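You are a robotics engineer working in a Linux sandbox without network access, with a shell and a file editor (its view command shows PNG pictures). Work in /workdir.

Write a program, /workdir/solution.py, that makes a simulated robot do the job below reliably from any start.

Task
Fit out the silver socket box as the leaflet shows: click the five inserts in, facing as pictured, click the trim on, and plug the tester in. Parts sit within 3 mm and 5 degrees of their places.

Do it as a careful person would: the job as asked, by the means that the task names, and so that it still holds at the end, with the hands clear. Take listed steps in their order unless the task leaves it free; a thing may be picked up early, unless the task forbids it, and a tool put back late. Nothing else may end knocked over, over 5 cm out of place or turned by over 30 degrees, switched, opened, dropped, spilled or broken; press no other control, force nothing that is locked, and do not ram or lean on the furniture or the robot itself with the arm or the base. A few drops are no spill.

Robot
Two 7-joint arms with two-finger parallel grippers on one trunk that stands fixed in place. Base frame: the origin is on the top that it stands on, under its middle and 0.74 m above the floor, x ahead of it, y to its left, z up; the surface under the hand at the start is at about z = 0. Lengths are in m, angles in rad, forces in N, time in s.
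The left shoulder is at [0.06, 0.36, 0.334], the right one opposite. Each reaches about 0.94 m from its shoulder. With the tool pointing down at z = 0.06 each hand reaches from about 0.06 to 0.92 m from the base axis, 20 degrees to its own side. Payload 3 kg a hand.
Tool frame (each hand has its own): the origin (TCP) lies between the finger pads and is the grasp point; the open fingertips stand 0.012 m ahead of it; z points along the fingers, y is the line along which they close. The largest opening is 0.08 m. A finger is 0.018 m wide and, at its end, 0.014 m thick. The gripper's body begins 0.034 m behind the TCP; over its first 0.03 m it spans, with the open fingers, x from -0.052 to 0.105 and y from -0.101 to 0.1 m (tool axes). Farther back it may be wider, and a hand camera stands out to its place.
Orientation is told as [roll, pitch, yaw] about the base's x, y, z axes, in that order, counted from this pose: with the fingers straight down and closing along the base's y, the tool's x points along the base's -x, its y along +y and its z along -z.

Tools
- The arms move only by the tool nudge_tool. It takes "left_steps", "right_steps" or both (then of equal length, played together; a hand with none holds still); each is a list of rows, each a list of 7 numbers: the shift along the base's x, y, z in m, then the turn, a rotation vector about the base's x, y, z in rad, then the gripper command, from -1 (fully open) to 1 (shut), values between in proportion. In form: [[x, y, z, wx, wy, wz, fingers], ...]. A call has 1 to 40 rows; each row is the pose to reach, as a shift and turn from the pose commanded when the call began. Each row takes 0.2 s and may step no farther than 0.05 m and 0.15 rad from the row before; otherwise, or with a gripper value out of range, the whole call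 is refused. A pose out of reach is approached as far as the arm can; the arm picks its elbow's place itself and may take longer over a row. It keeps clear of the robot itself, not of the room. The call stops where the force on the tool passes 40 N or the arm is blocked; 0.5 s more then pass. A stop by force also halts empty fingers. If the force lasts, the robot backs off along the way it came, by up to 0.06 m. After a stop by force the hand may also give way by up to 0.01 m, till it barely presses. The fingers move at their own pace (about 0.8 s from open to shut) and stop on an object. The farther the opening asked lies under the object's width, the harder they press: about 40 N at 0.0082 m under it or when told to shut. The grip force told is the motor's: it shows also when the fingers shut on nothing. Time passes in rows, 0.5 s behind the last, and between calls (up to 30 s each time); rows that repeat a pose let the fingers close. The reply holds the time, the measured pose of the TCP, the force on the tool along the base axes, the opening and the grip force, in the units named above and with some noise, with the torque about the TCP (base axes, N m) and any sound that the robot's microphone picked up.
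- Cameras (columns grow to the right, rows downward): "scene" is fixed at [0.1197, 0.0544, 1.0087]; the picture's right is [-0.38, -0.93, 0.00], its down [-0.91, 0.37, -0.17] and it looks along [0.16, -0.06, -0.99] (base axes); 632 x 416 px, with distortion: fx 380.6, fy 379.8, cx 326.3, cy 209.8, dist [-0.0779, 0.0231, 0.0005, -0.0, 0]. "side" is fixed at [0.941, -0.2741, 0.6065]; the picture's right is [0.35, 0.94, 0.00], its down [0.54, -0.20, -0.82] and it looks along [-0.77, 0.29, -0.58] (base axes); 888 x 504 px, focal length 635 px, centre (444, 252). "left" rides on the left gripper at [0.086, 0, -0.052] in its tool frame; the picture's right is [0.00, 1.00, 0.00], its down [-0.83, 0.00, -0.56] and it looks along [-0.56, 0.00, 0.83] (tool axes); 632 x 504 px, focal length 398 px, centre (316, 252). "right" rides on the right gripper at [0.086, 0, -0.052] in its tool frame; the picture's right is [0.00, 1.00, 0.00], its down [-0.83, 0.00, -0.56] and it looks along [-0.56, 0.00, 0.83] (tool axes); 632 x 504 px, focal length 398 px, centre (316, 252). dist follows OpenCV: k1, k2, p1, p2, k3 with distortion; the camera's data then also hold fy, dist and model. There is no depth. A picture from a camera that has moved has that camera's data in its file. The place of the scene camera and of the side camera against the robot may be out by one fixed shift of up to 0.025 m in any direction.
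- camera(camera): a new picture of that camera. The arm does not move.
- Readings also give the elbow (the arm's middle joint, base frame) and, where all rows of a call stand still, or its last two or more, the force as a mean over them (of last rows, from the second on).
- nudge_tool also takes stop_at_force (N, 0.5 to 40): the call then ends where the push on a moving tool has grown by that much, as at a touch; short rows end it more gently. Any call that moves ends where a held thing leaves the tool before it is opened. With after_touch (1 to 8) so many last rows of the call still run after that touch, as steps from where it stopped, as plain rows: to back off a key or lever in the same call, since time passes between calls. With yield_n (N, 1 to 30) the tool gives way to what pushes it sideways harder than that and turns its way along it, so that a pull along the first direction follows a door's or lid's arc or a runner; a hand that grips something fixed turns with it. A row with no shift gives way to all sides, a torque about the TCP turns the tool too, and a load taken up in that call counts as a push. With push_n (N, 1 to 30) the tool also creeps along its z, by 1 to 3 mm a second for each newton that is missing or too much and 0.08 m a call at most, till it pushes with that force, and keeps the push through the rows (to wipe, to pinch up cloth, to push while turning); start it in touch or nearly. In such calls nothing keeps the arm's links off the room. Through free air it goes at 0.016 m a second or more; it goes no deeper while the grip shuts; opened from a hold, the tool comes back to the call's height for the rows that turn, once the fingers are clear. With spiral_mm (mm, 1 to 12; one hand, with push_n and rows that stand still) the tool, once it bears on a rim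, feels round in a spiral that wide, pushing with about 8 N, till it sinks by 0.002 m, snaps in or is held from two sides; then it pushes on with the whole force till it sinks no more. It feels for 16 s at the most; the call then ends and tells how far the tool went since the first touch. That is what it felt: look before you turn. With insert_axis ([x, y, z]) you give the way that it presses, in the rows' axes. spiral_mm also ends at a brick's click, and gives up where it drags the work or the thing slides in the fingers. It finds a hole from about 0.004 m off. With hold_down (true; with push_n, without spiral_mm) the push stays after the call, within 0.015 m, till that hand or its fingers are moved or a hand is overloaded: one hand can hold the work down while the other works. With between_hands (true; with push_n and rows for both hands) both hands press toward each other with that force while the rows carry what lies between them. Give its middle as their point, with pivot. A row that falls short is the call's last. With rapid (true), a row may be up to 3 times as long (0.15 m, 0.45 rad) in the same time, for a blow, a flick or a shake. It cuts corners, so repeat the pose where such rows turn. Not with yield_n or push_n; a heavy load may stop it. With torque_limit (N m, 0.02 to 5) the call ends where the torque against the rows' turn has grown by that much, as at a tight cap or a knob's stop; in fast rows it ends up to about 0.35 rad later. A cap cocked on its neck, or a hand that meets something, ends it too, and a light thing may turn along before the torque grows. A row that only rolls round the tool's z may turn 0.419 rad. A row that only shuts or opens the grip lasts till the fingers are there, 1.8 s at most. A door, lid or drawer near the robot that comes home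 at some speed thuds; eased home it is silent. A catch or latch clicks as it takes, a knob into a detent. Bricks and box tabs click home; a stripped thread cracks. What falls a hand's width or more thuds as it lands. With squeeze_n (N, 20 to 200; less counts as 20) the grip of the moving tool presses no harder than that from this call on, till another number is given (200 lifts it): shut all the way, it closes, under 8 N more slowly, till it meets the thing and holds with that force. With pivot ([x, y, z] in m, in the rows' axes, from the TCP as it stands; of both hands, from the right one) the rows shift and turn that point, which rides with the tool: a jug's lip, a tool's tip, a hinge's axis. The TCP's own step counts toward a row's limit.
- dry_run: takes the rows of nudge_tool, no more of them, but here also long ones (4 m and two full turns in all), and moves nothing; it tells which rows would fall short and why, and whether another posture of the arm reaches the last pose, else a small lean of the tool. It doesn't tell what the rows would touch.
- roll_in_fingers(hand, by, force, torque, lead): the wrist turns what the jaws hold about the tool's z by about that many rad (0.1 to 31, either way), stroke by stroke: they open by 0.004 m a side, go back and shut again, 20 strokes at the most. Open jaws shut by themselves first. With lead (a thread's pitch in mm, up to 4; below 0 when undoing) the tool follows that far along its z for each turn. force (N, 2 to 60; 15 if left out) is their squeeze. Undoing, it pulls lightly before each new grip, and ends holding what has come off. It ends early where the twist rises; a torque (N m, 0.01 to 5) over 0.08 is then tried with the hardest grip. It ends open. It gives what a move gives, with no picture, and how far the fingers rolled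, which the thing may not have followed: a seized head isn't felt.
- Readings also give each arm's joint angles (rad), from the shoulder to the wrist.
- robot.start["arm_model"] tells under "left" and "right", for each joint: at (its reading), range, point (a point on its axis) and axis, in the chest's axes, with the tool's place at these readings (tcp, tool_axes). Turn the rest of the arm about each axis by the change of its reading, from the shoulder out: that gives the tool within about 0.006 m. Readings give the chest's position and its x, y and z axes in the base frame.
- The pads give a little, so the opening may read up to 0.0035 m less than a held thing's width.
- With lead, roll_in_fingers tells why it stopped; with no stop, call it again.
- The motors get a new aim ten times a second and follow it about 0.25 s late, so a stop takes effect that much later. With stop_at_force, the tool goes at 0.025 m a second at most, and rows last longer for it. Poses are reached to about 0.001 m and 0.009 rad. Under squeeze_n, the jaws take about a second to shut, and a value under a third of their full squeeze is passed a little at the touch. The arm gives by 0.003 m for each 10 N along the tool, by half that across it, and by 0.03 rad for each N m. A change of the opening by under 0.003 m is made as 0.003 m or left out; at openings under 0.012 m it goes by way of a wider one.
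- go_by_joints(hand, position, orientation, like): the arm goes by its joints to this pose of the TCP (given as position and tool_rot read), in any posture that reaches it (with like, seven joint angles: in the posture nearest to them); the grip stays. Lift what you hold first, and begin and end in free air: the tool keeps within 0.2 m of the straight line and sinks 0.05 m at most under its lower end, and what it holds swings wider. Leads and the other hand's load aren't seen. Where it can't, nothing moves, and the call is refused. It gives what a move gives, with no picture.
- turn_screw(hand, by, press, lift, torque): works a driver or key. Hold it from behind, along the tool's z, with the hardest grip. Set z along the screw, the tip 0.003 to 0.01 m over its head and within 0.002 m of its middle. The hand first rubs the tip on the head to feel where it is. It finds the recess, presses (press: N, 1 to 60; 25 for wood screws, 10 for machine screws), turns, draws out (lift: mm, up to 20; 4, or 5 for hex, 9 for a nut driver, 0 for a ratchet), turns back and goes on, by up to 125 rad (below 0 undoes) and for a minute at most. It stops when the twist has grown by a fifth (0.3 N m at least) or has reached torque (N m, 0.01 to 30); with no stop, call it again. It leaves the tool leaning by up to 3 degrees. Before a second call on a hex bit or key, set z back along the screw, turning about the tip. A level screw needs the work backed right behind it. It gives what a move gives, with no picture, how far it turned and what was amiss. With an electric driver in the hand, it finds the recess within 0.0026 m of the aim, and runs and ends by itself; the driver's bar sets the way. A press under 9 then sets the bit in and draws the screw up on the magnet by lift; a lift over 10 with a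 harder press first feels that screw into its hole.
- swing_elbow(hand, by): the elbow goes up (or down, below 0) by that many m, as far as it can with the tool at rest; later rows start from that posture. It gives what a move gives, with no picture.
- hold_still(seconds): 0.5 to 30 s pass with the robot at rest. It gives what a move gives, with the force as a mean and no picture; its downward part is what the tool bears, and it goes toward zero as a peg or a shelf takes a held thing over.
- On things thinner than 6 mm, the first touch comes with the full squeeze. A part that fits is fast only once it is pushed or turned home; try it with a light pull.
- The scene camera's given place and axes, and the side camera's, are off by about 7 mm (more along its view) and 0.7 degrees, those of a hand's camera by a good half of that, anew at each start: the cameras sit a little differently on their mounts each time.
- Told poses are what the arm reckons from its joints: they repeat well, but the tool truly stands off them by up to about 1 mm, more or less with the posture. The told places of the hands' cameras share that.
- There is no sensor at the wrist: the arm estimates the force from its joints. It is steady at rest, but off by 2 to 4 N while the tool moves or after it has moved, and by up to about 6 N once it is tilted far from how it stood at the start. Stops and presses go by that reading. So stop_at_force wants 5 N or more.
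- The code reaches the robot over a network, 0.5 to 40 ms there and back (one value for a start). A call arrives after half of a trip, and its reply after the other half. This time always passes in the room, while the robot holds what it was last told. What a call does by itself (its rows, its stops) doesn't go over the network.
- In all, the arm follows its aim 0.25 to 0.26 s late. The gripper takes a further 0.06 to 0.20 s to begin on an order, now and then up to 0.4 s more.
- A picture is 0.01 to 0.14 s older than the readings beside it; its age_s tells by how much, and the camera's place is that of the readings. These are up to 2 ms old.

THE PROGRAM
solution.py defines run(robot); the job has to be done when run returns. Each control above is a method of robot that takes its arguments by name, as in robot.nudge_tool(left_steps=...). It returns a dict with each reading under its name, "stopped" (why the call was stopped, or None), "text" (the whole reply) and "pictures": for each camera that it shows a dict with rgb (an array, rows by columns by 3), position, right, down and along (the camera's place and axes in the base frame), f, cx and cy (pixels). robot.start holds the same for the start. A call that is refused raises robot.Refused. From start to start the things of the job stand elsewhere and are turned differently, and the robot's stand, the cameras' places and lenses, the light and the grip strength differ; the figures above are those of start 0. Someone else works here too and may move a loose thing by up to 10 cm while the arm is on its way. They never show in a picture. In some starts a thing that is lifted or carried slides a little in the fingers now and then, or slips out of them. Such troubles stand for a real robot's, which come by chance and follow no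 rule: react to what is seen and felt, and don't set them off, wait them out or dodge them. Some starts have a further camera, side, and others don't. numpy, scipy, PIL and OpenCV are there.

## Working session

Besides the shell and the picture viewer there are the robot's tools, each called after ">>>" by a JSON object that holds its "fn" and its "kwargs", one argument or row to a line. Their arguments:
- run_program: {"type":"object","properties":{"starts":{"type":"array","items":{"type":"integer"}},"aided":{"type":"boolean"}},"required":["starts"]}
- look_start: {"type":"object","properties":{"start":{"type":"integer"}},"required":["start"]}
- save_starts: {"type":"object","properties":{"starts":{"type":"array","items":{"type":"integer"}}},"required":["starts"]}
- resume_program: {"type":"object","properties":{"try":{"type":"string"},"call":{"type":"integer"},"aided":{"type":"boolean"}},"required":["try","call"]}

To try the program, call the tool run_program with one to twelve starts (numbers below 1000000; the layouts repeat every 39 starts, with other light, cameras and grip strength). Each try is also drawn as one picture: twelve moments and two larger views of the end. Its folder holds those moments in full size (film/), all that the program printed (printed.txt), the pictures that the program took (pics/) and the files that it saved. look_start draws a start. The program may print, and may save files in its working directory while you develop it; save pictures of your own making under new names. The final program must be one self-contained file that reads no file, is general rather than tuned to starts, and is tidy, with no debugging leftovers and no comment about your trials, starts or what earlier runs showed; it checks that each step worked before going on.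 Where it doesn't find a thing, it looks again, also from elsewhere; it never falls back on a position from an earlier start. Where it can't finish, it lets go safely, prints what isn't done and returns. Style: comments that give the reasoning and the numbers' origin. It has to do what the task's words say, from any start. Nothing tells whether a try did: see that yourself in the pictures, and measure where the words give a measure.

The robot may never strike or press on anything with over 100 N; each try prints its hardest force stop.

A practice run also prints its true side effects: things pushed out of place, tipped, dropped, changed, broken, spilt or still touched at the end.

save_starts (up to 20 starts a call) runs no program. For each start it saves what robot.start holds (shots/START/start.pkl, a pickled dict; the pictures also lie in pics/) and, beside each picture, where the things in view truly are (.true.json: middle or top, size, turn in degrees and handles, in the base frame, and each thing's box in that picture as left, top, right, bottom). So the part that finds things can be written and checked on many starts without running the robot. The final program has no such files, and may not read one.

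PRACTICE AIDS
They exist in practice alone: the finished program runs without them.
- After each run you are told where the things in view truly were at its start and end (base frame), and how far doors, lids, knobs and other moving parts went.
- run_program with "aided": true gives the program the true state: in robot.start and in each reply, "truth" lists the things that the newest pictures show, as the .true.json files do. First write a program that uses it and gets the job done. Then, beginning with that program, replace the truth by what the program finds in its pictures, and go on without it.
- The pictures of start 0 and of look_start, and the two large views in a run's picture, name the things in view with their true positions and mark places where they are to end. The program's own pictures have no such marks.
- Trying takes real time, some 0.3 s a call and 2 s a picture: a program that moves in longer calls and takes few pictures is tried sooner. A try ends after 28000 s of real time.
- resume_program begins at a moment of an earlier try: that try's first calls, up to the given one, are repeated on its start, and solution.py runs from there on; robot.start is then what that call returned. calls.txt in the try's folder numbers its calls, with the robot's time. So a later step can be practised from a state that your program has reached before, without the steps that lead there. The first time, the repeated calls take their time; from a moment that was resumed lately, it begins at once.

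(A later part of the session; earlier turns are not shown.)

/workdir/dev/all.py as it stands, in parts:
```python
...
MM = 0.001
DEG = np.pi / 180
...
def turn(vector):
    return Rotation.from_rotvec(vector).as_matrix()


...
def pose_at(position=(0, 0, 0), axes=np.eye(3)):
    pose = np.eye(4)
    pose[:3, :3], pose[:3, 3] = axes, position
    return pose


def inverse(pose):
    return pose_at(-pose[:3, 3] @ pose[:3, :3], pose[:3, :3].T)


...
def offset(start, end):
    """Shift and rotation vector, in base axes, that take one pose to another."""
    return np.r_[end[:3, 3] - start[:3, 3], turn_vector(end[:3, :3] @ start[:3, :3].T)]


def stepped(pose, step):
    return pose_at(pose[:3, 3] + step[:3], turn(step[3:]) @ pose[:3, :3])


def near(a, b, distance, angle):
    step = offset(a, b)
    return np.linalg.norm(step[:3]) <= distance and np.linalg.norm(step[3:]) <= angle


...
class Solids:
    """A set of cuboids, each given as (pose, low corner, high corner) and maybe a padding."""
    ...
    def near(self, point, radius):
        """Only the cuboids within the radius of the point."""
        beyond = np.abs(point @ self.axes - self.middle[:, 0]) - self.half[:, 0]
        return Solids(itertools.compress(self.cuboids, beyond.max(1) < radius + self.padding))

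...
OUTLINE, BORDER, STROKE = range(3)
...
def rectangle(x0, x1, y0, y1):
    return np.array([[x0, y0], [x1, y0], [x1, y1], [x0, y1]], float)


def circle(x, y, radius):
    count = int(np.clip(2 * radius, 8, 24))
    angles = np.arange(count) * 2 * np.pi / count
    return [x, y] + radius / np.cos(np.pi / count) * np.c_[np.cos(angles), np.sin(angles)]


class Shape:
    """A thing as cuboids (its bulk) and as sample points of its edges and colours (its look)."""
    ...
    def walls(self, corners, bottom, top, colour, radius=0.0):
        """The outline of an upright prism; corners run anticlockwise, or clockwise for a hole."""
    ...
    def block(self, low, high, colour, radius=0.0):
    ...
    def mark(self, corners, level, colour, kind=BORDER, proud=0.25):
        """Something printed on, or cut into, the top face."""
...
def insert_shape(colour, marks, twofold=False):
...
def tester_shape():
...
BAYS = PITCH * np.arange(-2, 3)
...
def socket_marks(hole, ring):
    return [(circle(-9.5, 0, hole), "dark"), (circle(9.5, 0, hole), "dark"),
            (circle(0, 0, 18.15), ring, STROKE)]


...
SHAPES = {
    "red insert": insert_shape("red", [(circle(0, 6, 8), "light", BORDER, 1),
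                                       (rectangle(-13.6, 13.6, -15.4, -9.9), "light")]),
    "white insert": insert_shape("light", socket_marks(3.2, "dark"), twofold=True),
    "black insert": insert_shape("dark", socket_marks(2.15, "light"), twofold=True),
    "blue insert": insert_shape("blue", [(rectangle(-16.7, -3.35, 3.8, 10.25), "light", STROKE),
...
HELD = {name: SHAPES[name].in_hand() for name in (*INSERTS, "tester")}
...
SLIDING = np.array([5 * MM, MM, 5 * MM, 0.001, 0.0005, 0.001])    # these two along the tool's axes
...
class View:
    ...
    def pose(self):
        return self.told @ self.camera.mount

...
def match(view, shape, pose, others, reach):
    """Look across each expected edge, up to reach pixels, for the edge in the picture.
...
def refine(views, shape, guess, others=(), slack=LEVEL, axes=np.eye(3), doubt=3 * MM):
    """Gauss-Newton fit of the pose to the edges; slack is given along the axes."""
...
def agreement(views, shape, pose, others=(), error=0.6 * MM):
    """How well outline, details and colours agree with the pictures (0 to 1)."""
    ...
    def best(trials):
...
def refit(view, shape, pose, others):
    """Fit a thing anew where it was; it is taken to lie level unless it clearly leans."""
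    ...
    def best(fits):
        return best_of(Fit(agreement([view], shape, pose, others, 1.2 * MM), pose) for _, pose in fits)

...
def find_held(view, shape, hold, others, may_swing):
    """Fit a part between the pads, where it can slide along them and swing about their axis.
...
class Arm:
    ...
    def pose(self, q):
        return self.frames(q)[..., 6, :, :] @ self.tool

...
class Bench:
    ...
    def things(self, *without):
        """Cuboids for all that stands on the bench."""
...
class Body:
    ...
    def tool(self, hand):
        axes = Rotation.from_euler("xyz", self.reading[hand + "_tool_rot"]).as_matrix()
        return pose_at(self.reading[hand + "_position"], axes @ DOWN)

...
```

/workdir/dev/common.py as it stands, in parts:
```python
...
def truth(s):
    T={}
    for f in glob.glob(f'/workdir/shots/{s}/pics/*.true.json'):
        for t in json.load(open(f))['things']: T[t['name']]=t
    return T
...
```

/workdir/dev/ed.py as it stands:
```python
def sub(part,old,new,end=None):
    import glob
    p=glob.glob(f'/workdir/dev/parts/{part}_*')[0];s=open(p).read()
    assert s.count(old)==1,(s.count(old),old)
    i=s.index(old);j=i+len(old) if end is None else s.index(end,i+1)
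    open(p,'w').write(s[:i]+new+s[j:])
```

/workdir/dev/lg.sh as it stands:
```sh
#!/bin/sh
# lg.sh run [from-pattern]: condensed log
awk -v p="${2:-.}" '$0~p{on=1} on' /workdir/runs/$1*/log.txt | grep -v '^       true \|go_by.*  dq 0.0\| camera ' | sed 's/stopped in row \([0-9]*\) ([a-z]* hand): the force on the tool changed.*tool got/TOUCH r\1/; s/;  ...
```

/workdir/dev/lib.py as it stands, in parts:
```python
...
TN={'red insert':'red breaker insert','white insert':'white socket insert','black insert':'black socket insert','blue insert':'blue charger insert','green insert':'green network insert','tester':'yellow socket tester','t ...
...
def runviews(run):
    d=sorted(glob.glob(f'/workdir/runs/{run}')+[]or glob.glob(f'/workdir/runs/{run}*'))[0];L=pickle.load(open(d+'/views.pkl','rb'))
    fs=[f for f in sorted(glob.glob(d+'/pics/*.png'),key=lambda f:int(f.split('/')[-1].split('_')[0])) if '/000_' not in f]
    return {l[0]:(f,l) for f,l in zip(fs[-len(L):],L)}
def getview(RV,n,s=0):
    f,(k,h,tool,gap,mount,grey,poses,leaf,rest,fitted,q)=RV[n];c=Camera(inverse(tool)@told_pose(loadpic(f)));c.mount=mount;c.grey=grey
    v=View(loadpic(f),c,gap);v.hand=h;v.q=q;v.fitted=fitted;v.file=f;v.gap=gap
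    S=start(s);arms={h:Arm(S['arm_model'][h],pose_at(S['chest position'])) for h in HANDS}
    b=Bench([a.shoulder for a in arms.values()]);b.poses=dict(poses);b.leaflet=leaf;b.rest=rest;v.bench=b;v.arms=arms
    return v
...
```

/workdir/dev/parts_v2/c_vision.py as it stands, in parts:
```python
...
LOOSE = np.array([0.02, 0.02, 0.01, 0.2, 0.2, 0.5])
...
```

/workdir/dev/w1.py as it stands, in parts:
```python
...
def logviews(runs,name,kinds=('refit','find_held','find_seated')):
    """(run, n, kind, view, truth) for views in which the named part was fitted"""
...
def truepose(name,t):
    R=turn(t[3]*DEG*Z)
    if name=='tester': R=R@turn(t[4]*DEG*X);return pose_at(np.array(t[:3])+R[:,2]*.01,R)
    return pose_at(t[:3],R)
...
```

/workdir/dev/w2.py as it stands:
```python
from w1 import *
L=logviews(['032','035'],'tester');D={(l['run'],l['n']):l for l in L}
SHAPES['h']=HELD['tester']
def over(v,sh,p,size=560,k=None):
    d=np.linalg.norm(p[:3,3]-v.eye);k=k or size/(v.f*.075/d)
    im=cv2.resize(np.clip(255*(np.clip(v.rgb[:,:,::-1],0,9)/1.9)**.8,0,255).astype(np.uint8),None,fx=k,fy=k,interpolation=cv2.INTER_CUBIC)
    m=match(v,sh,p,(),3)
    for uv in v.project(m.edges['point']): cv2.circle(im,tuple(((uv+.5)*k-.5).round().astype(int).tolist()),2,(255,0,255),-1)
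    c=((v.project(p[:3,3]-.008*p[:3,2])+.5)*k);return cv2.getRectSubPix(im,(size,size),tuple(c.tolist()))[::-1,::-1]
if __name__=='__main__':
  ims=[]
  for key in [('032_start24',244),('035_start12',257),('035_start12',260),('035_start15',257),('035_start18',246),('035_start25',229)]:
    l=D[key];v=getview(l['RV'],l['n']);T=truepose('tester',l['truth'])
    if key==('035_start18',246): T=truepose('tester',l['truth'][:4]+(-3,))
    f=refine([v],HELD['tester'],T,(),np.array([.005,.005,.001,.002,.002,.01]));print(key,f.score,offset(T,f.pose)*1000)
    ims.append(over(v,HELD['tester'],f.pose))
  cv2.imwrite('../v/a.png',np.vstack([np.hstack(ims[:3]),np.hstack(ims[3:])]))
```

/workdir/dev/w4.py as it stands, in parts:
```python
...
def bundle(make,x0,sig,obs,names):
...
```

```bash
cd /workdir/dev; cat > e.py <<'E'
from ed import sub
sub('b','''    shape.block((-22.5, -22.5, 10.9), (22.5, 22.5, 19), colour, radius=0.8)
    shape.block((-20.35, -20.35, -19), (20.35, 20.35, 10.9), "dark", radius=0.8)''','''    shape.block((-22.42, -22.42, 11), (22.42, 22.42, 19), colour, radius=0.8)
    shape.block((-20.38, -20.38, -19), (20.38, 20.38, 11), "dark", radius=1.1)''')
sub('b','kind=BORDER, proud=0.25)','kind=BORDER, proud=0.35)')
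sub('b','(-19.8, -17.8, -18.1), (19.8, 17.8, 17.55)','(-19.8, -17.8, -18.3), (19.8, 17.8, 17.5)')
sub('b','side, front, "any", radius=2, detail','side, front, "any", radius=1.9, detail')
sub('b','np.array([x, 0, -35.5])','np.array([x, 0, -35.7])')
sub('b','-Z, side, "any", radius=2, detail','-Z, side, "any", radius=1.9, detail')
sub('b','''    for x in (-9, 0, 9):
        shape.mark(circle(x, 0, 3), 17.5, "dark")''','''    for x in (-8.5, 0, 8.5):
        shape.mark(circle(x, 0, 3.07), 17.5, "dark")''')
sub('b','circle(0, 0, 18.15)','circle(0, 0, 18.05)')
sub('b','''"light", BORDER, 1),
                                       (rectangle(-13.6, 13.6, -15.4, -9.9), "light")]),''','''"light", BORDER, 0.9),
                                       (rectangle(-13.35, 13.35, -15.25, -9.65), "light")]),''')
sub('b','socket_marks(2.15,','socket_marks(2.1,')
sub('b','''    "blue insert": insert_shape("blue", [(rect''','''    "blue insert": insert_shape("blue", [
        (rectangle(-16.45, -2.95, 3.7, 10.15), "light", STROKE),
        (rectangle(2.95, 16.45, 3.7, 10.15), "light", STROKE),
        (rectangle(-4.55, 4.55, -10.85, -7.4), "light", STROKE)]),
    "green insert": insert_shape("green", [
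        (rectangle(-14.1, 14.1, 9.55, 16.7), "light"),
        (np.array([[-7.1, 2.6], [-7.1, -8.75], [-3.05, -8.75], [-3.05, -12.75], [3.05, -12.75],
                   [3.05, -8.75], [7.1, -8.75], [7.1, 2.6]]), "dark")]),
''',end='    "tester": tester_shape()')
E
python e.py
cat > w6.py <<'E'
from w4 import *
def trshape(x,creases):
    hx,hy,z0,z1,wx,wy,r=x
    shape = Shape("dark", spacing=8)
    shape.walls(rectangle(-hx+r, hx-r, -hy+r, hy-r), -z0+r, z1-r, "dark",r)
    for x in BAYS:
        window = rectangle(x - wx, x + wx, -wy, wy)
        shape.walls(window[::-1], -z0, z1, "dark")
        if creases:
            shape.mark(window, z1, "any", proud=0)
    shape.cuboids=SHAPES['trim'].cuboids;shape.patches=SHAPES['trim'].patches
    return shape
name='trim';obs=[]
for l in logviews(['032','035'],name):
    t=l['truth']
    if (t[2],t[4]) not in((.016,0),) and not (l['kind']=='find_held' and t[4]==0 and t[2]>.06) or l['score']<.45: continue
    v=getview(l['RV'],l['n']);T=truepose(name,t)
    if np.linalg.norm(v.eye-T[:3,3])>.25: continue
    a=.003 if t[2]==.016 else .006
    obs.append(dict(v=v,T=T,slack=np.array([.003,.003,.001,a,a,.01]),others=Solids(v.bench.things(name)).near(T[:3,3],.1).cuboids))
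print(len(obs))
for cr in (0,1): bundle(lambda x:trshape(x,cr),[135.2,28.7,3.8,3.8,23.1,23.1,0.01],[.5,.5,.3,.3,.3,.3,.5],obs,'hx hy z0 z1 wx wy r')
E
time python w6.py
```

```text
58
0 median miss 0.138 4779 score 0.709
1 median miss 0.117 4791 score 0.727
2 median miss 0.117 4769 score 0.727
3 median miss 0.117 4769 score 0.727
{'hx': (135.54, 0.12), 'hy': (28.8, 0.03), 'z0': (3.97, 0.12), 'z1': (3.9, 0.12), 'wx': (23.06, 0.01), 'wy': (23.09, 0.01), 'r': (0.84, 0.11)}
0 median miss 0.193 7014 score 0.665
1 median miss 0.116 7000 score 0.690
2 median miss 0.114 6999 score 0.690
3 median miss 0.115 6998 score 0.690
{'hx': (135.77, 0.11), 'hy': (28.87, 0.03), 'z0': (3.83, 0.12), 'z1': (4.09, 0.12), 'wx': (23.08, 0.01), 'wy': (23.09, 0.01), 'r': (1.06, 0.1)}
real	0m16.464s
user	0m15.546s
sys	0m0.594s
```

```bash
cd /workdir/dev; cat > e.py <<'E'
from ed import sub
sub('b','''    shape.walls(rectangle(-135.2, 135.2, -28.7, 28.7), -3.8, 3.8, "dark")''','''    shape.walls(rectangle(-134.7, 134.7, -27.85, 27.85), -2.95, 2.95, "dark", radius=1)''')
sub('b','''window[::-1], -3.8, 3.8, "dark")''','''window[::-1], -3.95, 3.95, "dark")''')
sub('b','''shape.mark(window, 3.8, "any"''','''shape.mark(window, 3.95, "any"''')
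sub('c','''    edges = edges[np.where(outline, first * second < 0, first > 0.15)]
''','''    end_on = np.abs((edges["along"] * sight).sum(1)) > 0.95
    edges = edges[np.where(outline, first * second < 0, first > 0.15) & ~end_on]
''')
E
python e.py
cat > w7.py <<'E'
from w1 import *
def sequences(runs):
    for d in sorted(sum([glob.glob(f'/workdir/runs/{r}*') for r in runs],[])):
        run=d.split('/')[-1];RV=runviews(run);n=None;truth={};last={};cur=None
        for l in open(d+'/log.txt'):
            m=re.match(r'  #(\d+) camera',l)
            if m: n=int(m[1])
            m=re.match(r' +true (.*?) (\(.*)',l)
            if m: truth[m[1]]=eval(m[2])
            m=re.match(r'refit (.*?) (\d\.\d+) \[(.*?)\]',l)
            if m and float(m[2])>.5: a=np.array(m[3].split(),float);last[m[1]]=n,pose_at(a[:3]/1000,Rotation.from_euler('xyz',a[3:],degrees=True).as_matrix())
            if l.startswith(('next_move','make_room','=====')):
                if cur: yield cur
                cur=None
            m=re.match(r'find_held (.*?) (\d\.\d+)',l)
            if m:
                if cur is None: cur=dict(run=run,name=m[1],RV=RV,first=last[m[1]],views=[])
                cur['views'].append((n,truth.get(TN[m[1]]),float(m[2])))
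        if cur: yield cur
def tilt(name,p): return np.degrees(np.arccos(np.clip(p[2,2],-1,1)))
if __name__=='__main__':
  E=[]
  for s in sequences(sys.argv[1:]):
    name=s['name'];v=getview(s['RV'],s['first'][0]);f=refit(v,SHAPES[name],s['first'][1],v.bench.things(name));pose=f.pose;hold=None;out=[];bad=0
    for n,t,sc in s['views']:
        v=getview(s['RV'],n);others=Solids(v.bench.things(name)).near(v.tool[:3,3],.1).cuboids
        held=hold is not None
        if hold is None: hold=inverse(pose)@v.tool
        f=find_held(v,HELD[name],hold,others,held);d=offset(inverse(hold),inverse(v.tool)@f.pose);hold=inverse(f.pose)@v.tool
        c=f.pose[:3,3]-(.01*f.pose[:3,2] if name=='tester' else 0);e=(c-t[:3])*1000;et=tilt(name,f.pose)-t[4]
        out.append(f'#{n} {sc:.2f}>{f.score:.2f} sw{d[4]/DEG:.1f} e{np.round(e,1)} et{et:.1f}');bad|=abs(et)>1.4 or abs(d[4])>DEG or f.score<.55;E.append([f.score-sc,abs(et)])
    if bad: print(s['run'],name,*out,sep=' | ')
  print(len(E),np.mean(E,0))
E
time python w7.py 032 035
```

```text
032_start12 | red insert | #37 0.03>0.03 sw0.0 e[ 15.4 -72.2   0. ] et0.1
032_start24 | tester | #244 0.60>0.59 sw-0.0 e[ 0.7  0.2 -0. ] et0.6 | #247 0.84>0.90 sw-5.1 e[ 0.2 -0.4  0.4] et0.3Traceback (most recent call last):
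  File "/workdir/dev/w7.py", line 23, in <module>
    for s in sequences(sys.argv[1:]):
             ~~~~~~~~~^^^^^^^^^^^^^^
  File "/workdir/dev/w7.py", line 17, in sequences
    if cur is None: cur=dict(run=run,name=m[1],RV=RV,first=last[m[1]],views=[])
                                                           ~~~~^^^^^^
KeyError: 'blue insert'

real	0m31.633s
user	0m31.080s
sys	0m0.294s
```

```bash
cd /workdir/dev; sed -i "s/if cur is None: cur=dict(run=run,name=m\[1\],RV=RV,first=last\[m\[1\]\],views=\[\])/if m[1] not in last: continue\n                if cur is None: cur=dict(run=run,name=m[1],RV=RV,first=last[m[1]],views=[])/; s/m=re.match(r'refit (.\*?) (/m=re.match(r'(?:refit|find) (.*?) (?:False )?(/" w7.py; export OMP_NUM_THREADS=1; (python w7.py 032 035_start2 035_start5 > o1.txt & python w7.py 035_start1 035_start8 035_start9 > o2.txt; wait); cat o1.txt o2.txt
```

```text
032_start12 | red insert | #37 0.03>0.03 sw0.0 e[ 15.4 -72.2   0. ] et0.1
032_start24 | tester | #244 0.60>0.59 sw-0.0 e[ 0.7  0.2 -0. ] et0.6 | #247 0.84>0.90 sw-5.1 e[ 0.2 -0.4  0.4] et0.3
035_start21 | white insert | #73 0.86>0.88 sw0.0 e[ 0.5 -0.4 -0. ] et0.0 | #76 0.83>0.85 sw0.0 e[-0.3 -0.5  0.7] et0.2 | #78 0.82>0.92 sw1.8 e[-0.2 -0.6  0.4] et2.1
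035_start27 | tester | #255 0.90>0.82 sw0.0 e[ 0.3 -0.4  0.3] et-0.9 | #258 0.83>0.89 sw1.8 e[ 1.2  0.1 -0.7] et0.6 | #260 0.85>0.80 sw-0.0 e[ 0.6 -0.1 -0.4] et0.6
035_start5 | tester | #252 0.79>0.73 sw-0.0 e[-0.1  0.1  0.8] et-2.6 | #255 0.83>0.87 sw-0.0 e[ 1.   0.8 -3.8] et-3.1
035_start5 | tester | #317 0.49>0.54 sw0.0 e[-0.6  1.1  1.9] et4.8 | #320 0.85>0.89 sw-5.2 e[1.3 2.2 2. ] et-0.2
035_start5 | tester | #383 0.50>0.54 sw-0.0 e[0.9 2.1 1.8] et0.0 | #386 0.88>0.89 sw-0.0 e[0.9 1.4 2. ] et0.2
212 [0.0578 0.3213]
035_start11 | tester | #228 0.64>0.56 sw-0.0 e[-0.4  1.2 -7.2] et-3.8 | #232 0.67>0.55 sw0.0 e[-0.4 -0.1 -1.1] et-2.9 | #234 0.69>0.67 sw-7.4 e[ 0.9 -1.  -0.8] et4.4
035_start12 | red insert | #37 0.91>0.91 sw-0.0 e[ 0.   0.2 -0.1] et0.1 | #40 0.84>0.86 sw3.2 e[-0.3 -0.3 -0.5] et-0.4 | #42 0.89>0.93 sw-0.0 e[-0.2  0.1 -0.4] et0.4
035_start12 | tester | #257 0.53>0.59 sw0.0 e[-0.3 -0.3 -0.1] et-2.1 | #260 0.76>0.78 sw6.4 e[1.6 1.3 0.7] et-0.2
035_start18 | tester | #243 0.74>0.62 sw-0.0 e[0.5 0.5 0.1] et-2.9 | #246 0.75>0.70 sw0.0 e[ 1.   0.8 -1.2] et-2.5 | #248 0.72>0.70 sw-0.0 e[ 1.3  0.4 -1.4] et-3.1
035_start9 | green insert | #160 0.84>0.93 sw-0.0 e[ 0.2  0.  -0.1] et0.1 | #163 0.85>0.95 sw3.2 e[-0.2  0.3 -0.4] et-0.7 | #165 0.85>0.95 sw-0.0 e[-0.  -0.5 -0.5] et0.3
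035_start9 | tester | #226 0.00>0.00 sw-0.0 e[-79.9  32.3  -0.2] et-0.0
183 [0.0317 0.3584]
```

```bash
cd /workdir/dev; cat > w8.py <<'E'
from w7 import *
from w2 import over
want={('035_start18',246),('035_start11',232),('035_start11',234),('035_start5',255),('035_start21',78),('035_start27',258)};ims=[]
for s in sequences(['035_start18','035_start11','035_start5','035_start21','035_start27']):
    if not any((s['run'],n) in want for n,_,_ in s['views']): continue
    name=s['name'];v=getview(s['RV'],s['first'][0]);f=refit(v,SHAPES[name],s['first'][1],v.bench.things(name));pose=f.pose;hold=None
    for n,t,sc in s['views']:
        v=getview(s['RV'],n);others=Solids(v.bench.things(name)).near(v.tool[:3,3],.1).cuboids
        held=hold is not None
        if hold is None: hold=inverse(pose)@v.tool
        if (s['run'],n) in want:
            out=[];best=None
            for sw in range(-8,9):
                g=v.tool@pose_at(axes=turn(sw*DEG*Y))@inverse(hold)
                p=refine([v],HELD[name],g,others,SLIDING,v.tool[:3,:3],3*MM).pose;a=agreement([v],HELD[name],p,others,.25*MM)
                out.append(f'{tilt(name,p):.1f}:{a:.2f}')
                if best is None or a>best[0]: best=a,p
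            print(s['run'],n,t,*out);ims.append(over(v,HELD[name],best[1]))
        f=find_held(v,HELD[name],hold,others,False);hold=inverse(f.pose)@v.tool
cv2.imwrite('../v/a.png',np.vstack([np.hstack(ims[:3]),np.hstack(ims[3:])]))
E
python w8.py
```

```text
035_start11 232 (0.3, 0.027, 0.096, -90.0, 3) 7.9:0.41 6.9:0.46 5.9:0.51 4.9:0.52 3.9:0.51 2.9:0.50 1.9:0.47 0.9:0.49 0.1:0.50 1.1:0.49 2.1:0.50 3.1:0.49 4.1:0.46 5.1:0.44 6.1:0.44 7.1:0.44 8.1:0.44
035_start11 234 (0.3, 0.027, 0.081, -90.0, 3) 7.9:0.65 6.9:0.66 5.9:0.64 4.9:0.64 3.9:0.62 2.9:0.59 1.9:0.57 0.9:0.55 0.1:0.55 1.1:0.56 2.1:0.56 3.1:0.55 4.1:0.54 5.1:0.53 6.1:0.54 7.1:0.53 8.1:0.52
035_start18 246 (0.299, 0.126, 0.096, -89.0, 3) 7.6:0.58 6.6:0.61 5.6:0.63 4.6:0.66 3.6:0.70 2.6:0.71 1.6:0.73 0.6:0.71 0.5:0.70 1.4:0.68 2.4:0.61 3.4:0.59 4.4:0.59 5.4:0.53 6.4:0.56 7.4:0.60 8.4:0.59
035_start21 78 (0.25, 0.077, 0.064, -90.0, 0) 7.7:0.73 6.7:0.76 5.7:0.80 4.7:0.83 3.7:0.85 2.7:0.89 1.7:0.89 0.7:0.84 0.4:0.84 1.3:0.88 2.3:0.87 3.3:0.85 4.3:0.77 5.3:0.73 6.3:0.67 7.3:0.63 8.3:0.58
035_start27 258 (0.299, -0.073, 0.096, 90.0, 1) 8.2:0.62 7.2:0.69 6.2:0.75 5.2:0.69 4.2:0.68 3.2:0.68 2.2:0.67 1.2:0.82 0.3:0.75 0.8:0.84 1.8:0.88 2.8:0.76 3.8:0.77 4.8:0.77 5.8:0.67 6.8:0.44 7.8:0.48
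035_start5 255 (0.317, -0.153, 0.084, -46.0, 93) 97.9:0.68 96.9:0.68 95.9:0.76 94.9:0.75 93.9:0.78 92.9:0.78 91.9:0.78 90.9:0.90 89.9:0.69 88.9:0.63 87.9:0.59 86.9:0.66 85.9:0.45 84.9:0.45 83.9:0.38 82.9:0.37 81.9:0.39
```

View /workdir/v/a.png

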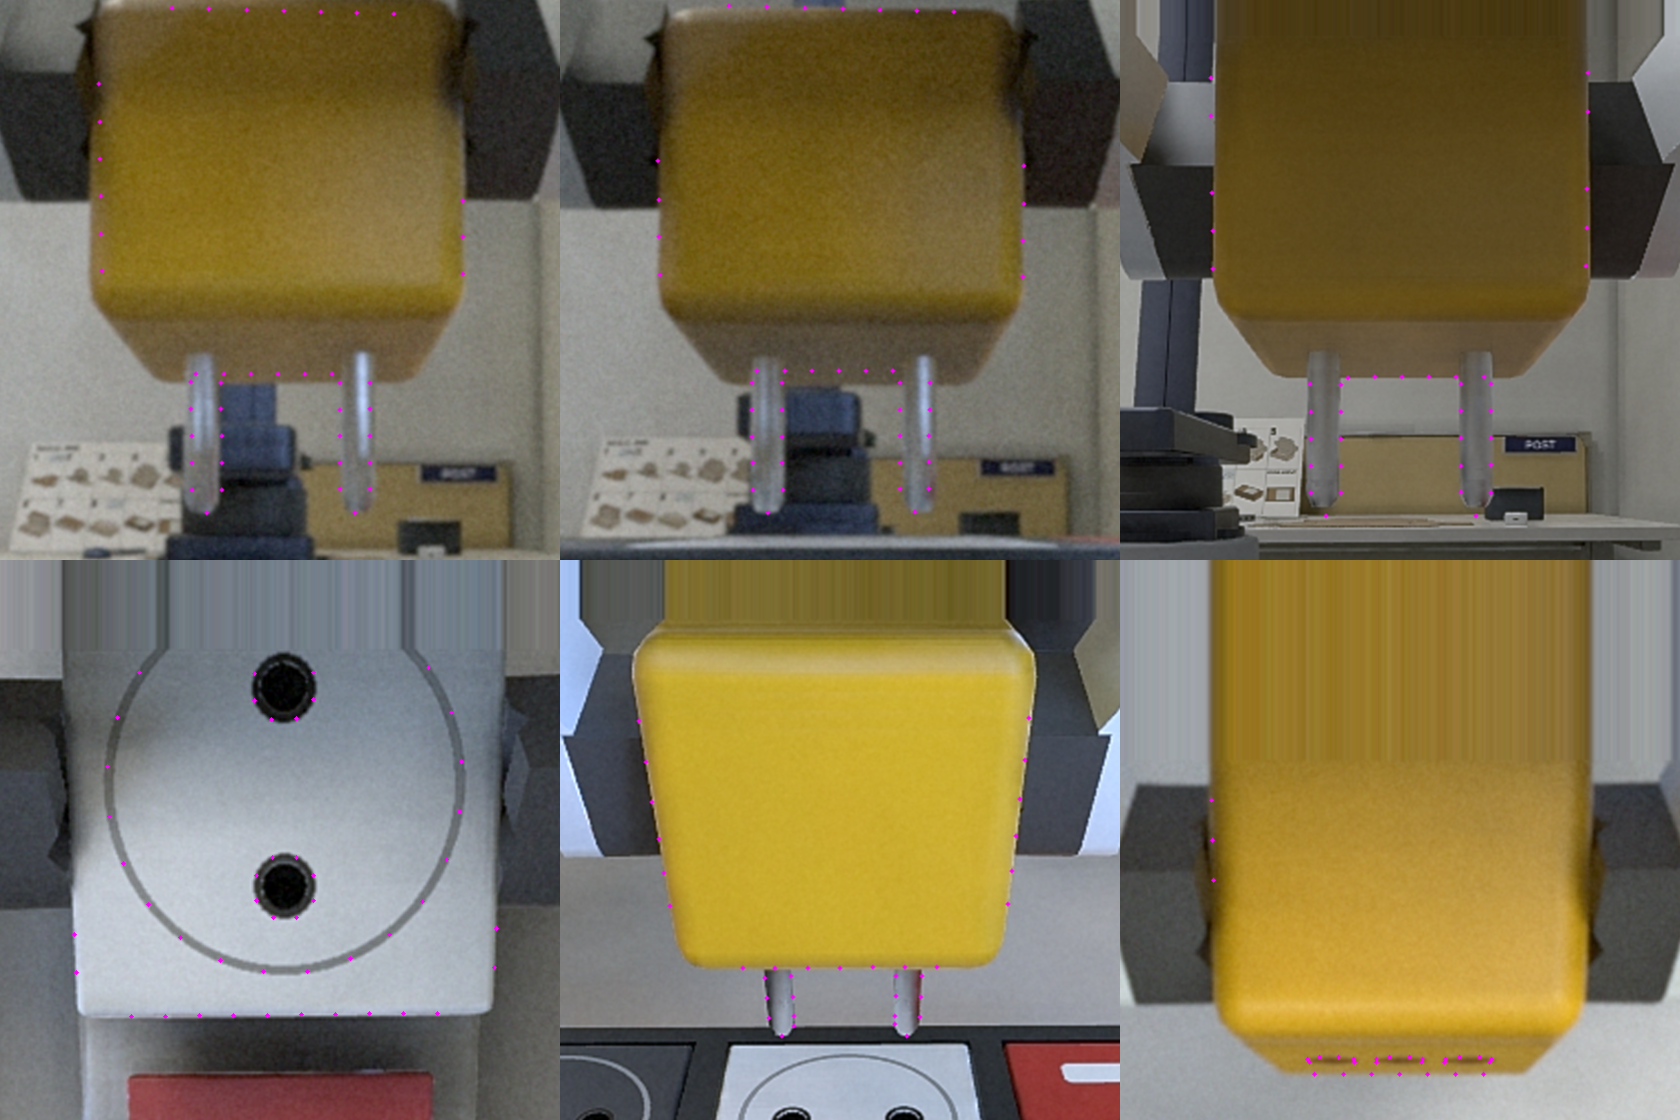

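```bash
cd /workdir/dev; sed -i 's/.sum(1)) > 0.95/.sum(1)) > 0.985/' parts/c_vision.py; sh lg.sh 035_start11 '===== tester' | grep -v '^ #' | head -30; grep 'true yellow' ../runs/035_start11/log.txt | head -3; grep '^find tester' ../runs/035_start11/log.txt;  cat > w9.py <<'E'
from w2 import *
ims=[]
for n in (215,217,219,224,228):
    l=D['035_start11',n];v=getview(l['RV'],n);p=l['pose'] if l['pose'] is not None else p
    ims.append(over(v,SHAPES['tester'],p,k=3 if n<228 else 1.5))
ims.append(ims[0]*0)
cv2.imwrite('../v/a.png',np.vstack([np.hstack(ims[:3]),np.hstack(ims[3:])]))
E
python w9.py
```

```text
===== tester
next_move tester left take [ 296.3 -193.6 20.8 -180. 0. 93. ] goal [ 410. -280. 17.8 90. 0. 180. ] slack 0 open 0.056 (2.0s)
refit stand 0.61 [ 244.7 -245.2 12.5 0. -0. 89.6] d[ -3.4 -1.4 0.1 -0.1 0. -179.7] 
refit tester 0.61 [ 294. -206.1 15.2 84.1 -0.7 -177.7] d[-2.8 -3.5 -2.6 5.9 1. -0.8] 
refit tester 0.82 [ 292.8 -200.3 21.3 77.5 -0.5 -177.3] d[ 0. -0. -0. -0. -0. -0.] 
TROUBLE things do not lie as they did
next_move tester left take [ 292.7 -198.3 24.8 179.5 0. -87.3] goal [ 390. -300. 17.8 90. 0. -135. ] slack 0 open 0.056 (2.3s)
refit stand 0.78 [ 244. -245.7 12.5 -0.1 0. 89.6] d[-0.7 -0.5 0. -0. -0.1 0.1] 
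refit tester 0.55 [ 292.6 -200.8 22.9 78.6 -0. -177.4] d[-0.1 -0.5 1.6 -1.1 -0.5 -0.1] 
refit tester 0.60 [ 292.9 -197.6 26.3 43.9 0.5 179.3] d[-0. -0.4 0.4 -0.3 0.2 0.2] 
TROUBLE things do not lie as they did
next_move tester left take [ 292.9 -190.5 35.7 -179.5 -15. -90.8] goal [300.1 26.9 68.5 0. 0. -90.2] slack 0.006 open 0.056 
refit stand 0.75 [ 243.9 -245.8 12.5 -0.1 -0. 89.9] d[-0.1 -0.1 -0. 0. 0. 0.3] 
refit tester 0.44 [ 292.3 -196.3 23.7 44.8 -0.2 -177.5] d[-0.6 1.3 -2.7 -0.9 0.7 3.2] 
find tester False 0.40 [ 293.1 -198.6 17.9 90. -0. 179.5] 
refit tester 0.66 [ 293.5 -200.1 23.3 -73.3 -5. 1.7] d[ 0. 0. 0. 0. -0. -0.] 
TROUBLE things do not lie as they did
next_move tester right take [ 292.2 -193. 36.4 -174.8 -14.9 -89.6] goal [300.1 26.9 68.5 0. 0. 89.8] slack 0.006 open 0.056 
refit stand 0.72 [ 244. -245.4 9.1 4.4 1. 90.3] d[ 0.1 0.4 -3.5 -1. 4.4 0.4] 
refit tester 0.62 [ 293.6 -199.7 22.9 -73.3 -0.2 2.9] d[ 0. 0.4 -0.4 -0.2 4.8 1.2] 
find_held tester 0.64 d[-0.2 -0.2 0.8 -0. 0. 0. ] 
find_held tester 0.67 d[ 0.6 0.2 0.5 0. 0. -0. ] 
box_in [ 0.2 -0.3 -0.7 -0.1 0.2 -0. ] 
find_held tester 0.69 d[ 0.2 -0. -0.1 0. 0. -0. ] 
box_in [ 0.7 -0.3 -1.6 -0.1 0.2 -0. ] 
box_in [ 0.6 0.7 1.2 -0.2 -0. -0.1] 
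refit tester 0.52 [299.4 26. 69.4 -2.7 4. 90.4] d[ -0.7 -0.9 0.9 4.3 -6.2 -179.2] 
refit tester 0.88 [298.6 27.3 80. -0.1 0. 89.5] d[-1.5 0.4 0.8 -0. -0.1 -0.4] 
find_seated tester 0.89 [299. 26.8 79.5 -0. -0. 89.9] d[ -1.1 -0. 11. 0. 0. -180. ] 
box_in [ 0.5 0.7 1.3 -0.2 -0. -0.1] 
       true yellow socket tester (0.294, -0.209, 0.02, -177.0, 77)
       true yellow socket tester (0.284, 0.027, 0.131, -109.0, 19)
       true yellow socket tester (0.3, 0.027, 0.096, -90.0, 3)
find tester False 0.00 None (0.0s)
find tester False 0.63 [ 292.6 -205.3   17.8   90.    -0.  -177.1] (0.3s)
find tester False 0.68 [ 296.8 -202.6   17.8   90.    -0.  -177. ] (0.3s)
find tester False 0.55 [ 296.1 -201.8   17.8   90.    -0.  -179.6] (0.3s)
find tester False 0.40 [ 293.1 -198.6   17.9   90.    -0.   179.5] (0.3s)
```

View /workdir/v/a.png

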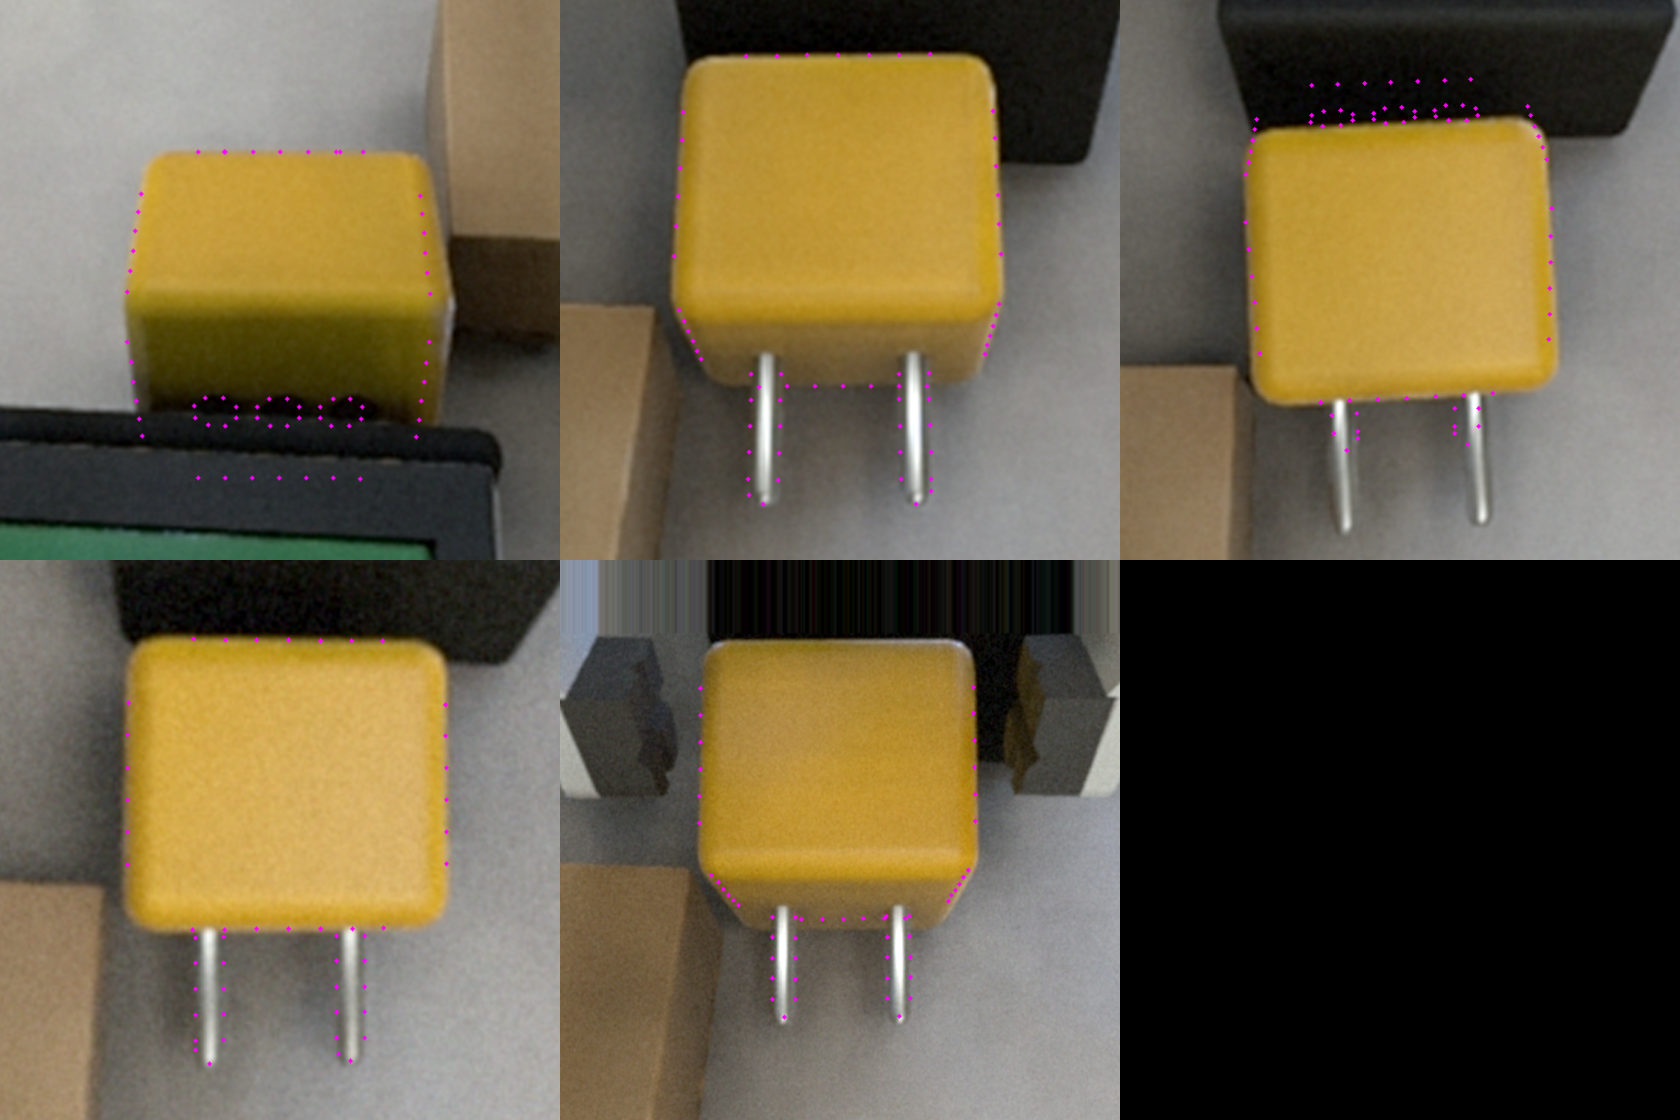

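```bash
cd /workdir/dev; cat > w10.py <<'E'
from w2 import *
rng=np.random.default_rng(0);R=[]
for l in L:
    t=l['truth']
    if (t[2],t[4]) not in((.018,90),(.02,77)) or l['score']<.4: continue
    v=getview(l['RV'],l['n']);T=truepose('tester',t);others=Solids(v.bench.things('tester')).near(T[:3,3],.1).cuboids
    for k in range(4):
        g=stepped(T,rng.normal(0,1,6)*[.0015,.0015,.001,.03,.03,.03])
        f=refine([v],SHAPES['tester'],g,others,LOOSE);o=offset(T,f.pose);R.append([l['kind']=='refit',f.score,np.linalg.norm(o[3:5])/DEG,np.linalg.norm(o[:3])*1000])
R=np.array(R)
for k in (1,0): r=R[R[:,0]==k];print(len(r),'score',np.percentile(r[:,1],[5,25,50]),'tilt',np.percentile(r[:,2],[50,75,95]),'pos',np.percentile(r[:,3],[50,75,95]))
E
python w10.py; cp parts/c_vision.py /tmp/c0.py; for cap in 0.035 0.02 0.06; do cp /tmp/c0.py parts/c_vision.py; python - <<E
from ed import sub
sub('c','''    pick = np.arange(len(edges)), (peaks * np.exp(-1.5 * (steps / reach) ** 2)).argmax(1)
''','''    # The glint down the middle of a pin must not outbid its faint outline.
    bids = np.minimum(peaks, np.where(edges["detail"] & (edges["kind"] == OUTLINE), $cap, 9)[:, None])
    pick = np.arange(len(edges)), (bids * np.exp(-1.5 * (steps / reach) ** 2)).argmax(1)
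''')
E
echo cap $cap; python w10.py; done; cp /tmp/c0.py parts/c_vision.py
```

```text
216 score [0.4926 0.6714 0.7507] tilt [1.6365 4.322  8.2032] pos [1.0854 1.4914 2.9239]
128 score [0.3671 0.5438 0.684 ] tilt [ 2.3406  6.4883 10.3465] pos [1.2885 2.4703 3.9909]
cap 0.035
216 score [0.472  0.6813 0.8046] tilt [1.5044 4.1658 8.4489] pos [1.0854 1.5268 2.9626]
128 score [0.3613 0.5512 0.7446] tilt [ 2.5611  6.338  10.5933] pos [1.2543 2.5777 4.0907]
cap 0.02
216 score [0.4678 0.646  0.8003] tilt [1.5658 4.8491 8.5981] pos [1.0854 1.5801 2.9983]
128 score [0.3687 0.5369 0.7036] tilt [ 2.3068  6.2219 10.9288] pos [1.2024 2.4809 4.5737]
cap 0.06
216 score [0.4784 0.6705 0.8045] tilt [1.5207 4.0044 7.9914] pos [1.0694 1.4665 2.9687]
128 score [0.3675 0.5518 0.7315] tilt [ 2.4963  6.3434 10.9801] pos [1.2527 2.5339 3.9988]
```

```bash
cd /workdir/dev; cat > w10.py <<'E'
from w2 import *
rng=np.random.default_rng(0);R=[];prev=None;W=[]
for l in L:
    t=l['truth']
    if (t[2],t[4]) not in((.018,90),(.02,77)) or l['score']<.4: continue
    v=getview(l['RV'],l['n']);T=truepose('tester',t);others=Solids(v.bench.things('tester')).near(T[:3,3],.1).cuboids
    vs=[v] if l['kind']=='refit' else [prev,v];prev=v
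    f0=refine(vs,SHAPES['tester'],T,others,np.array([.003,.003,.001,.002,.002,.01]))
    for k in range(4):
        g=stepped(T,rng.normal(0,1,6)*[.0015,.0015,.001,.03,.03,.03])
        f=refine(vs,SHAPES['tester'],g,others,LOOSE)
        if len(sys.argv)>1: f=refine(vs,SHAPES['tester'],f.pose,others,LOOSE)
        o=offset(T,f.pose);R.append([l['kind']=='refit',f.score,np.linalg.norm(o[3:5])/DEG,np.linalg.norm(o[:3])*1000,f0.score])
        if R[-1][2]>5 and (not W or W[-1][0] is not v): W.append((v,f.pose,f.score,f0.score))
R=np.array(R)
for k in (1,0): r=R[R[:,0]==k];print(len(r),'true score',np.percentile(r[:,4],[5,25,50]),'score',np.percentile(r[:,1],[5,25,50]),'tilt',np.percentile(r[:,2],[50,75,95]),'pos',np.percentile(r[:,3],[50,75,95]))
ims=[over(v,SHAPES['tester'],p,420) for v,p,*_ in W[:12]];ims+=[ims[0]*0]*12;print([(round(w[2],2),round(w[3],2)) for w in np.array(W,object)[:12].tolist()] if 0 else '')
cv2.imwrite('../v/a.png',np.vstack([np.hstack(ims[k:k+4]) for k in (0,4,8)]))
E
python w10.py 2; python w10.py
```

```text
216 true score [0.5282 0.68   0.8016] score [0.5013 0.6866 0.7744] tilt [1.2963 3.151  8.5484] pos [1.0735 1.5343 3.2238]
128 true score [0.5859 0.7285 0.801 ] score [0.5185 0.6574 0.7574] tilt [0.9247 3.1017 7.872 ] pos [0.9192 1.4991 2.677 ]

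216 true score [0.5282 0.68   0.8016] score [0.4926 0.6714 0.7507] tilt [1.6365 4.322  8.2032] pos [1.0854 1.4914 2.9239]
128 true score [0.5859 0.7285 0.801 ] score [0.4036 0.6196 0.719 ] tilt [1.3744 3.4628 6.9703] pos [0.9716 1.5912 2.7021]
```

View /workdir/v/a.png

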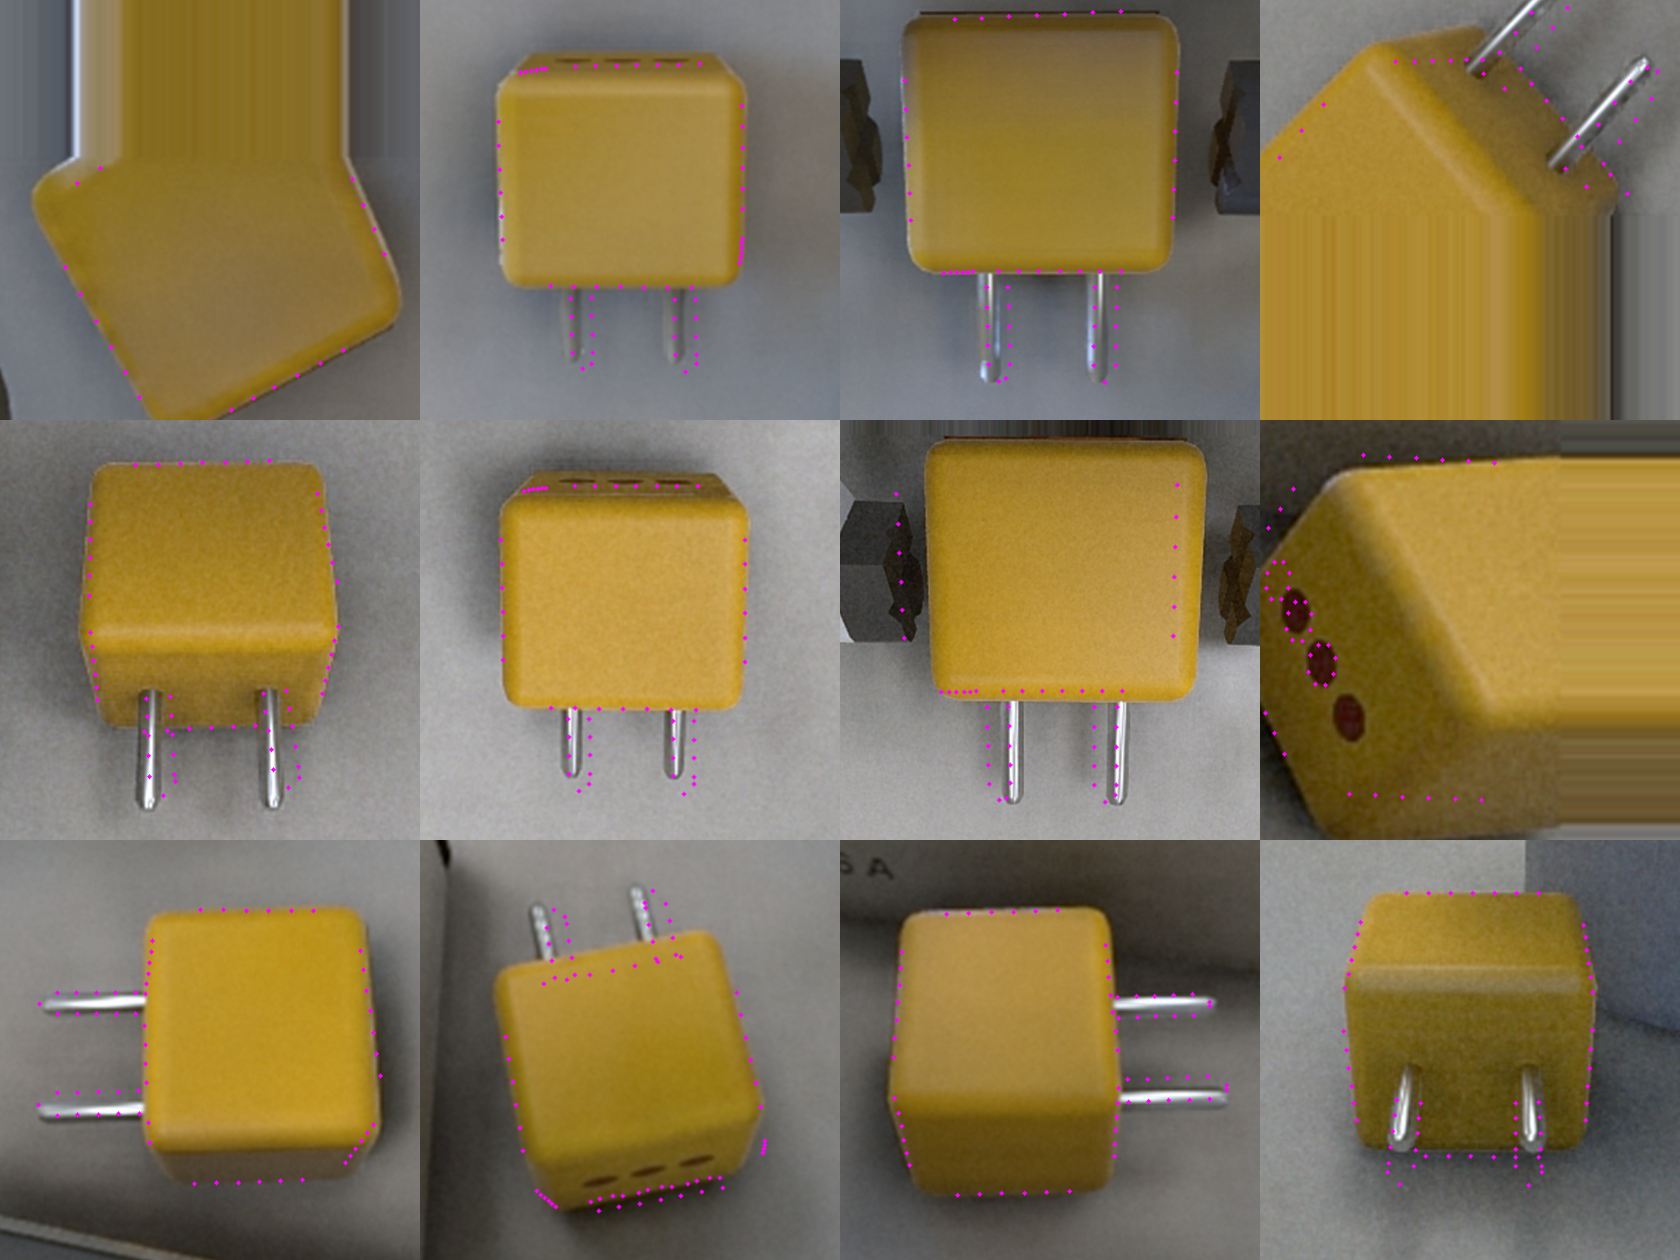

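```bash
cd /workdir/dev; for w in "0" "1.0*(reach<2.1)" "0.5*(reach<2.1)" "0.3" "0.5*(reach<3.5)"; do cp /tmp/c0.py parts/c_vision.py; python - <<E
from ed import sub
sub('c','''    weight = np.sqrt(found.trust) / (1 + (found.miss / (0.5 * reach)) ** 2)
''','''    weight = np.sqrt(found.trust) / (1 + (found.miss / (0.5 * reach)) ** 2)
    weight[found.edges["detail"] & (found.edges["kind"] == OUTLINE)] *= $w
''')
E
echo w $w; python w10.py; done; cp /tmp/c0.py parts/c_vision.py
```

```text
w 0
216 true score [0.5309 0.6692 0.7941] score [0.5397 0.6523 0.748 ] tilt [0.7389 1.4598 3.7961] pos [0.8604 1.3427 2.3465]
128 true score [0.6245 0.7187 0.791 ] score [0.5279 0.6637 0.7451] tilt [0.7308 1.5738 5.6483] pos [0.8391 1.4123 2.6271]

w 1.0*(reach<2.1)
216 true score [0.577 0.677 0.799] score [0.5562 0.6804 0.7949] tilt [0.9201 1.3752 4.8908] pos [0.8582 1.3376 2.1612]
128 true score [0.6411 0.719  0.7979] score [0.5179 0.681  0.7673] tilt [0.7118 1.763  6.0031] pos [0.8877 1.4196 2.6723]

w 0.5*(reach<2.1)
216 true score [0.541  0.6749 0.7953] score [0.5154 0.6511 0.7772] tilt [0.7891 1.3384 4.8242] pos [0.8641 1.3301 2.2563]
128 true score [0.6299 0.7172 0.8006] score [0.5315 0.6691 0.7551] tilt [0.676  1.645  5.8444] pos [0.8402 1.4105 2.6418]

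w 0.3
216 true score [0.5313 0.6716 0.7927] score [0.5246 0.66   0.7816] tilt [0.7928 1.5129 7.4958] pos [0.8923 1.4258 2.4007]
128 true score [0.6298 0.7217 0.7999] score [0.4893 0.6702 0.7534] tilt [0.7225 1.9259 7.4022] pos [0.8382 1.396  2.5497]

w 0.5*(reach<3.5)
216 true score [0.5409 0.6751 0.7961] score [0.5159 0.6728 0.7921] tilt [0.8581 1.3492 5.0246] pos [0.8808 1.4052 2.2447]
128 true score [0.6436 0.7199 0.8029] score [0.5284 0.6751 0.7666] tilt [0.6267 1.5944 5.8738] pos [0.8398 1.3981 2.6615]
```

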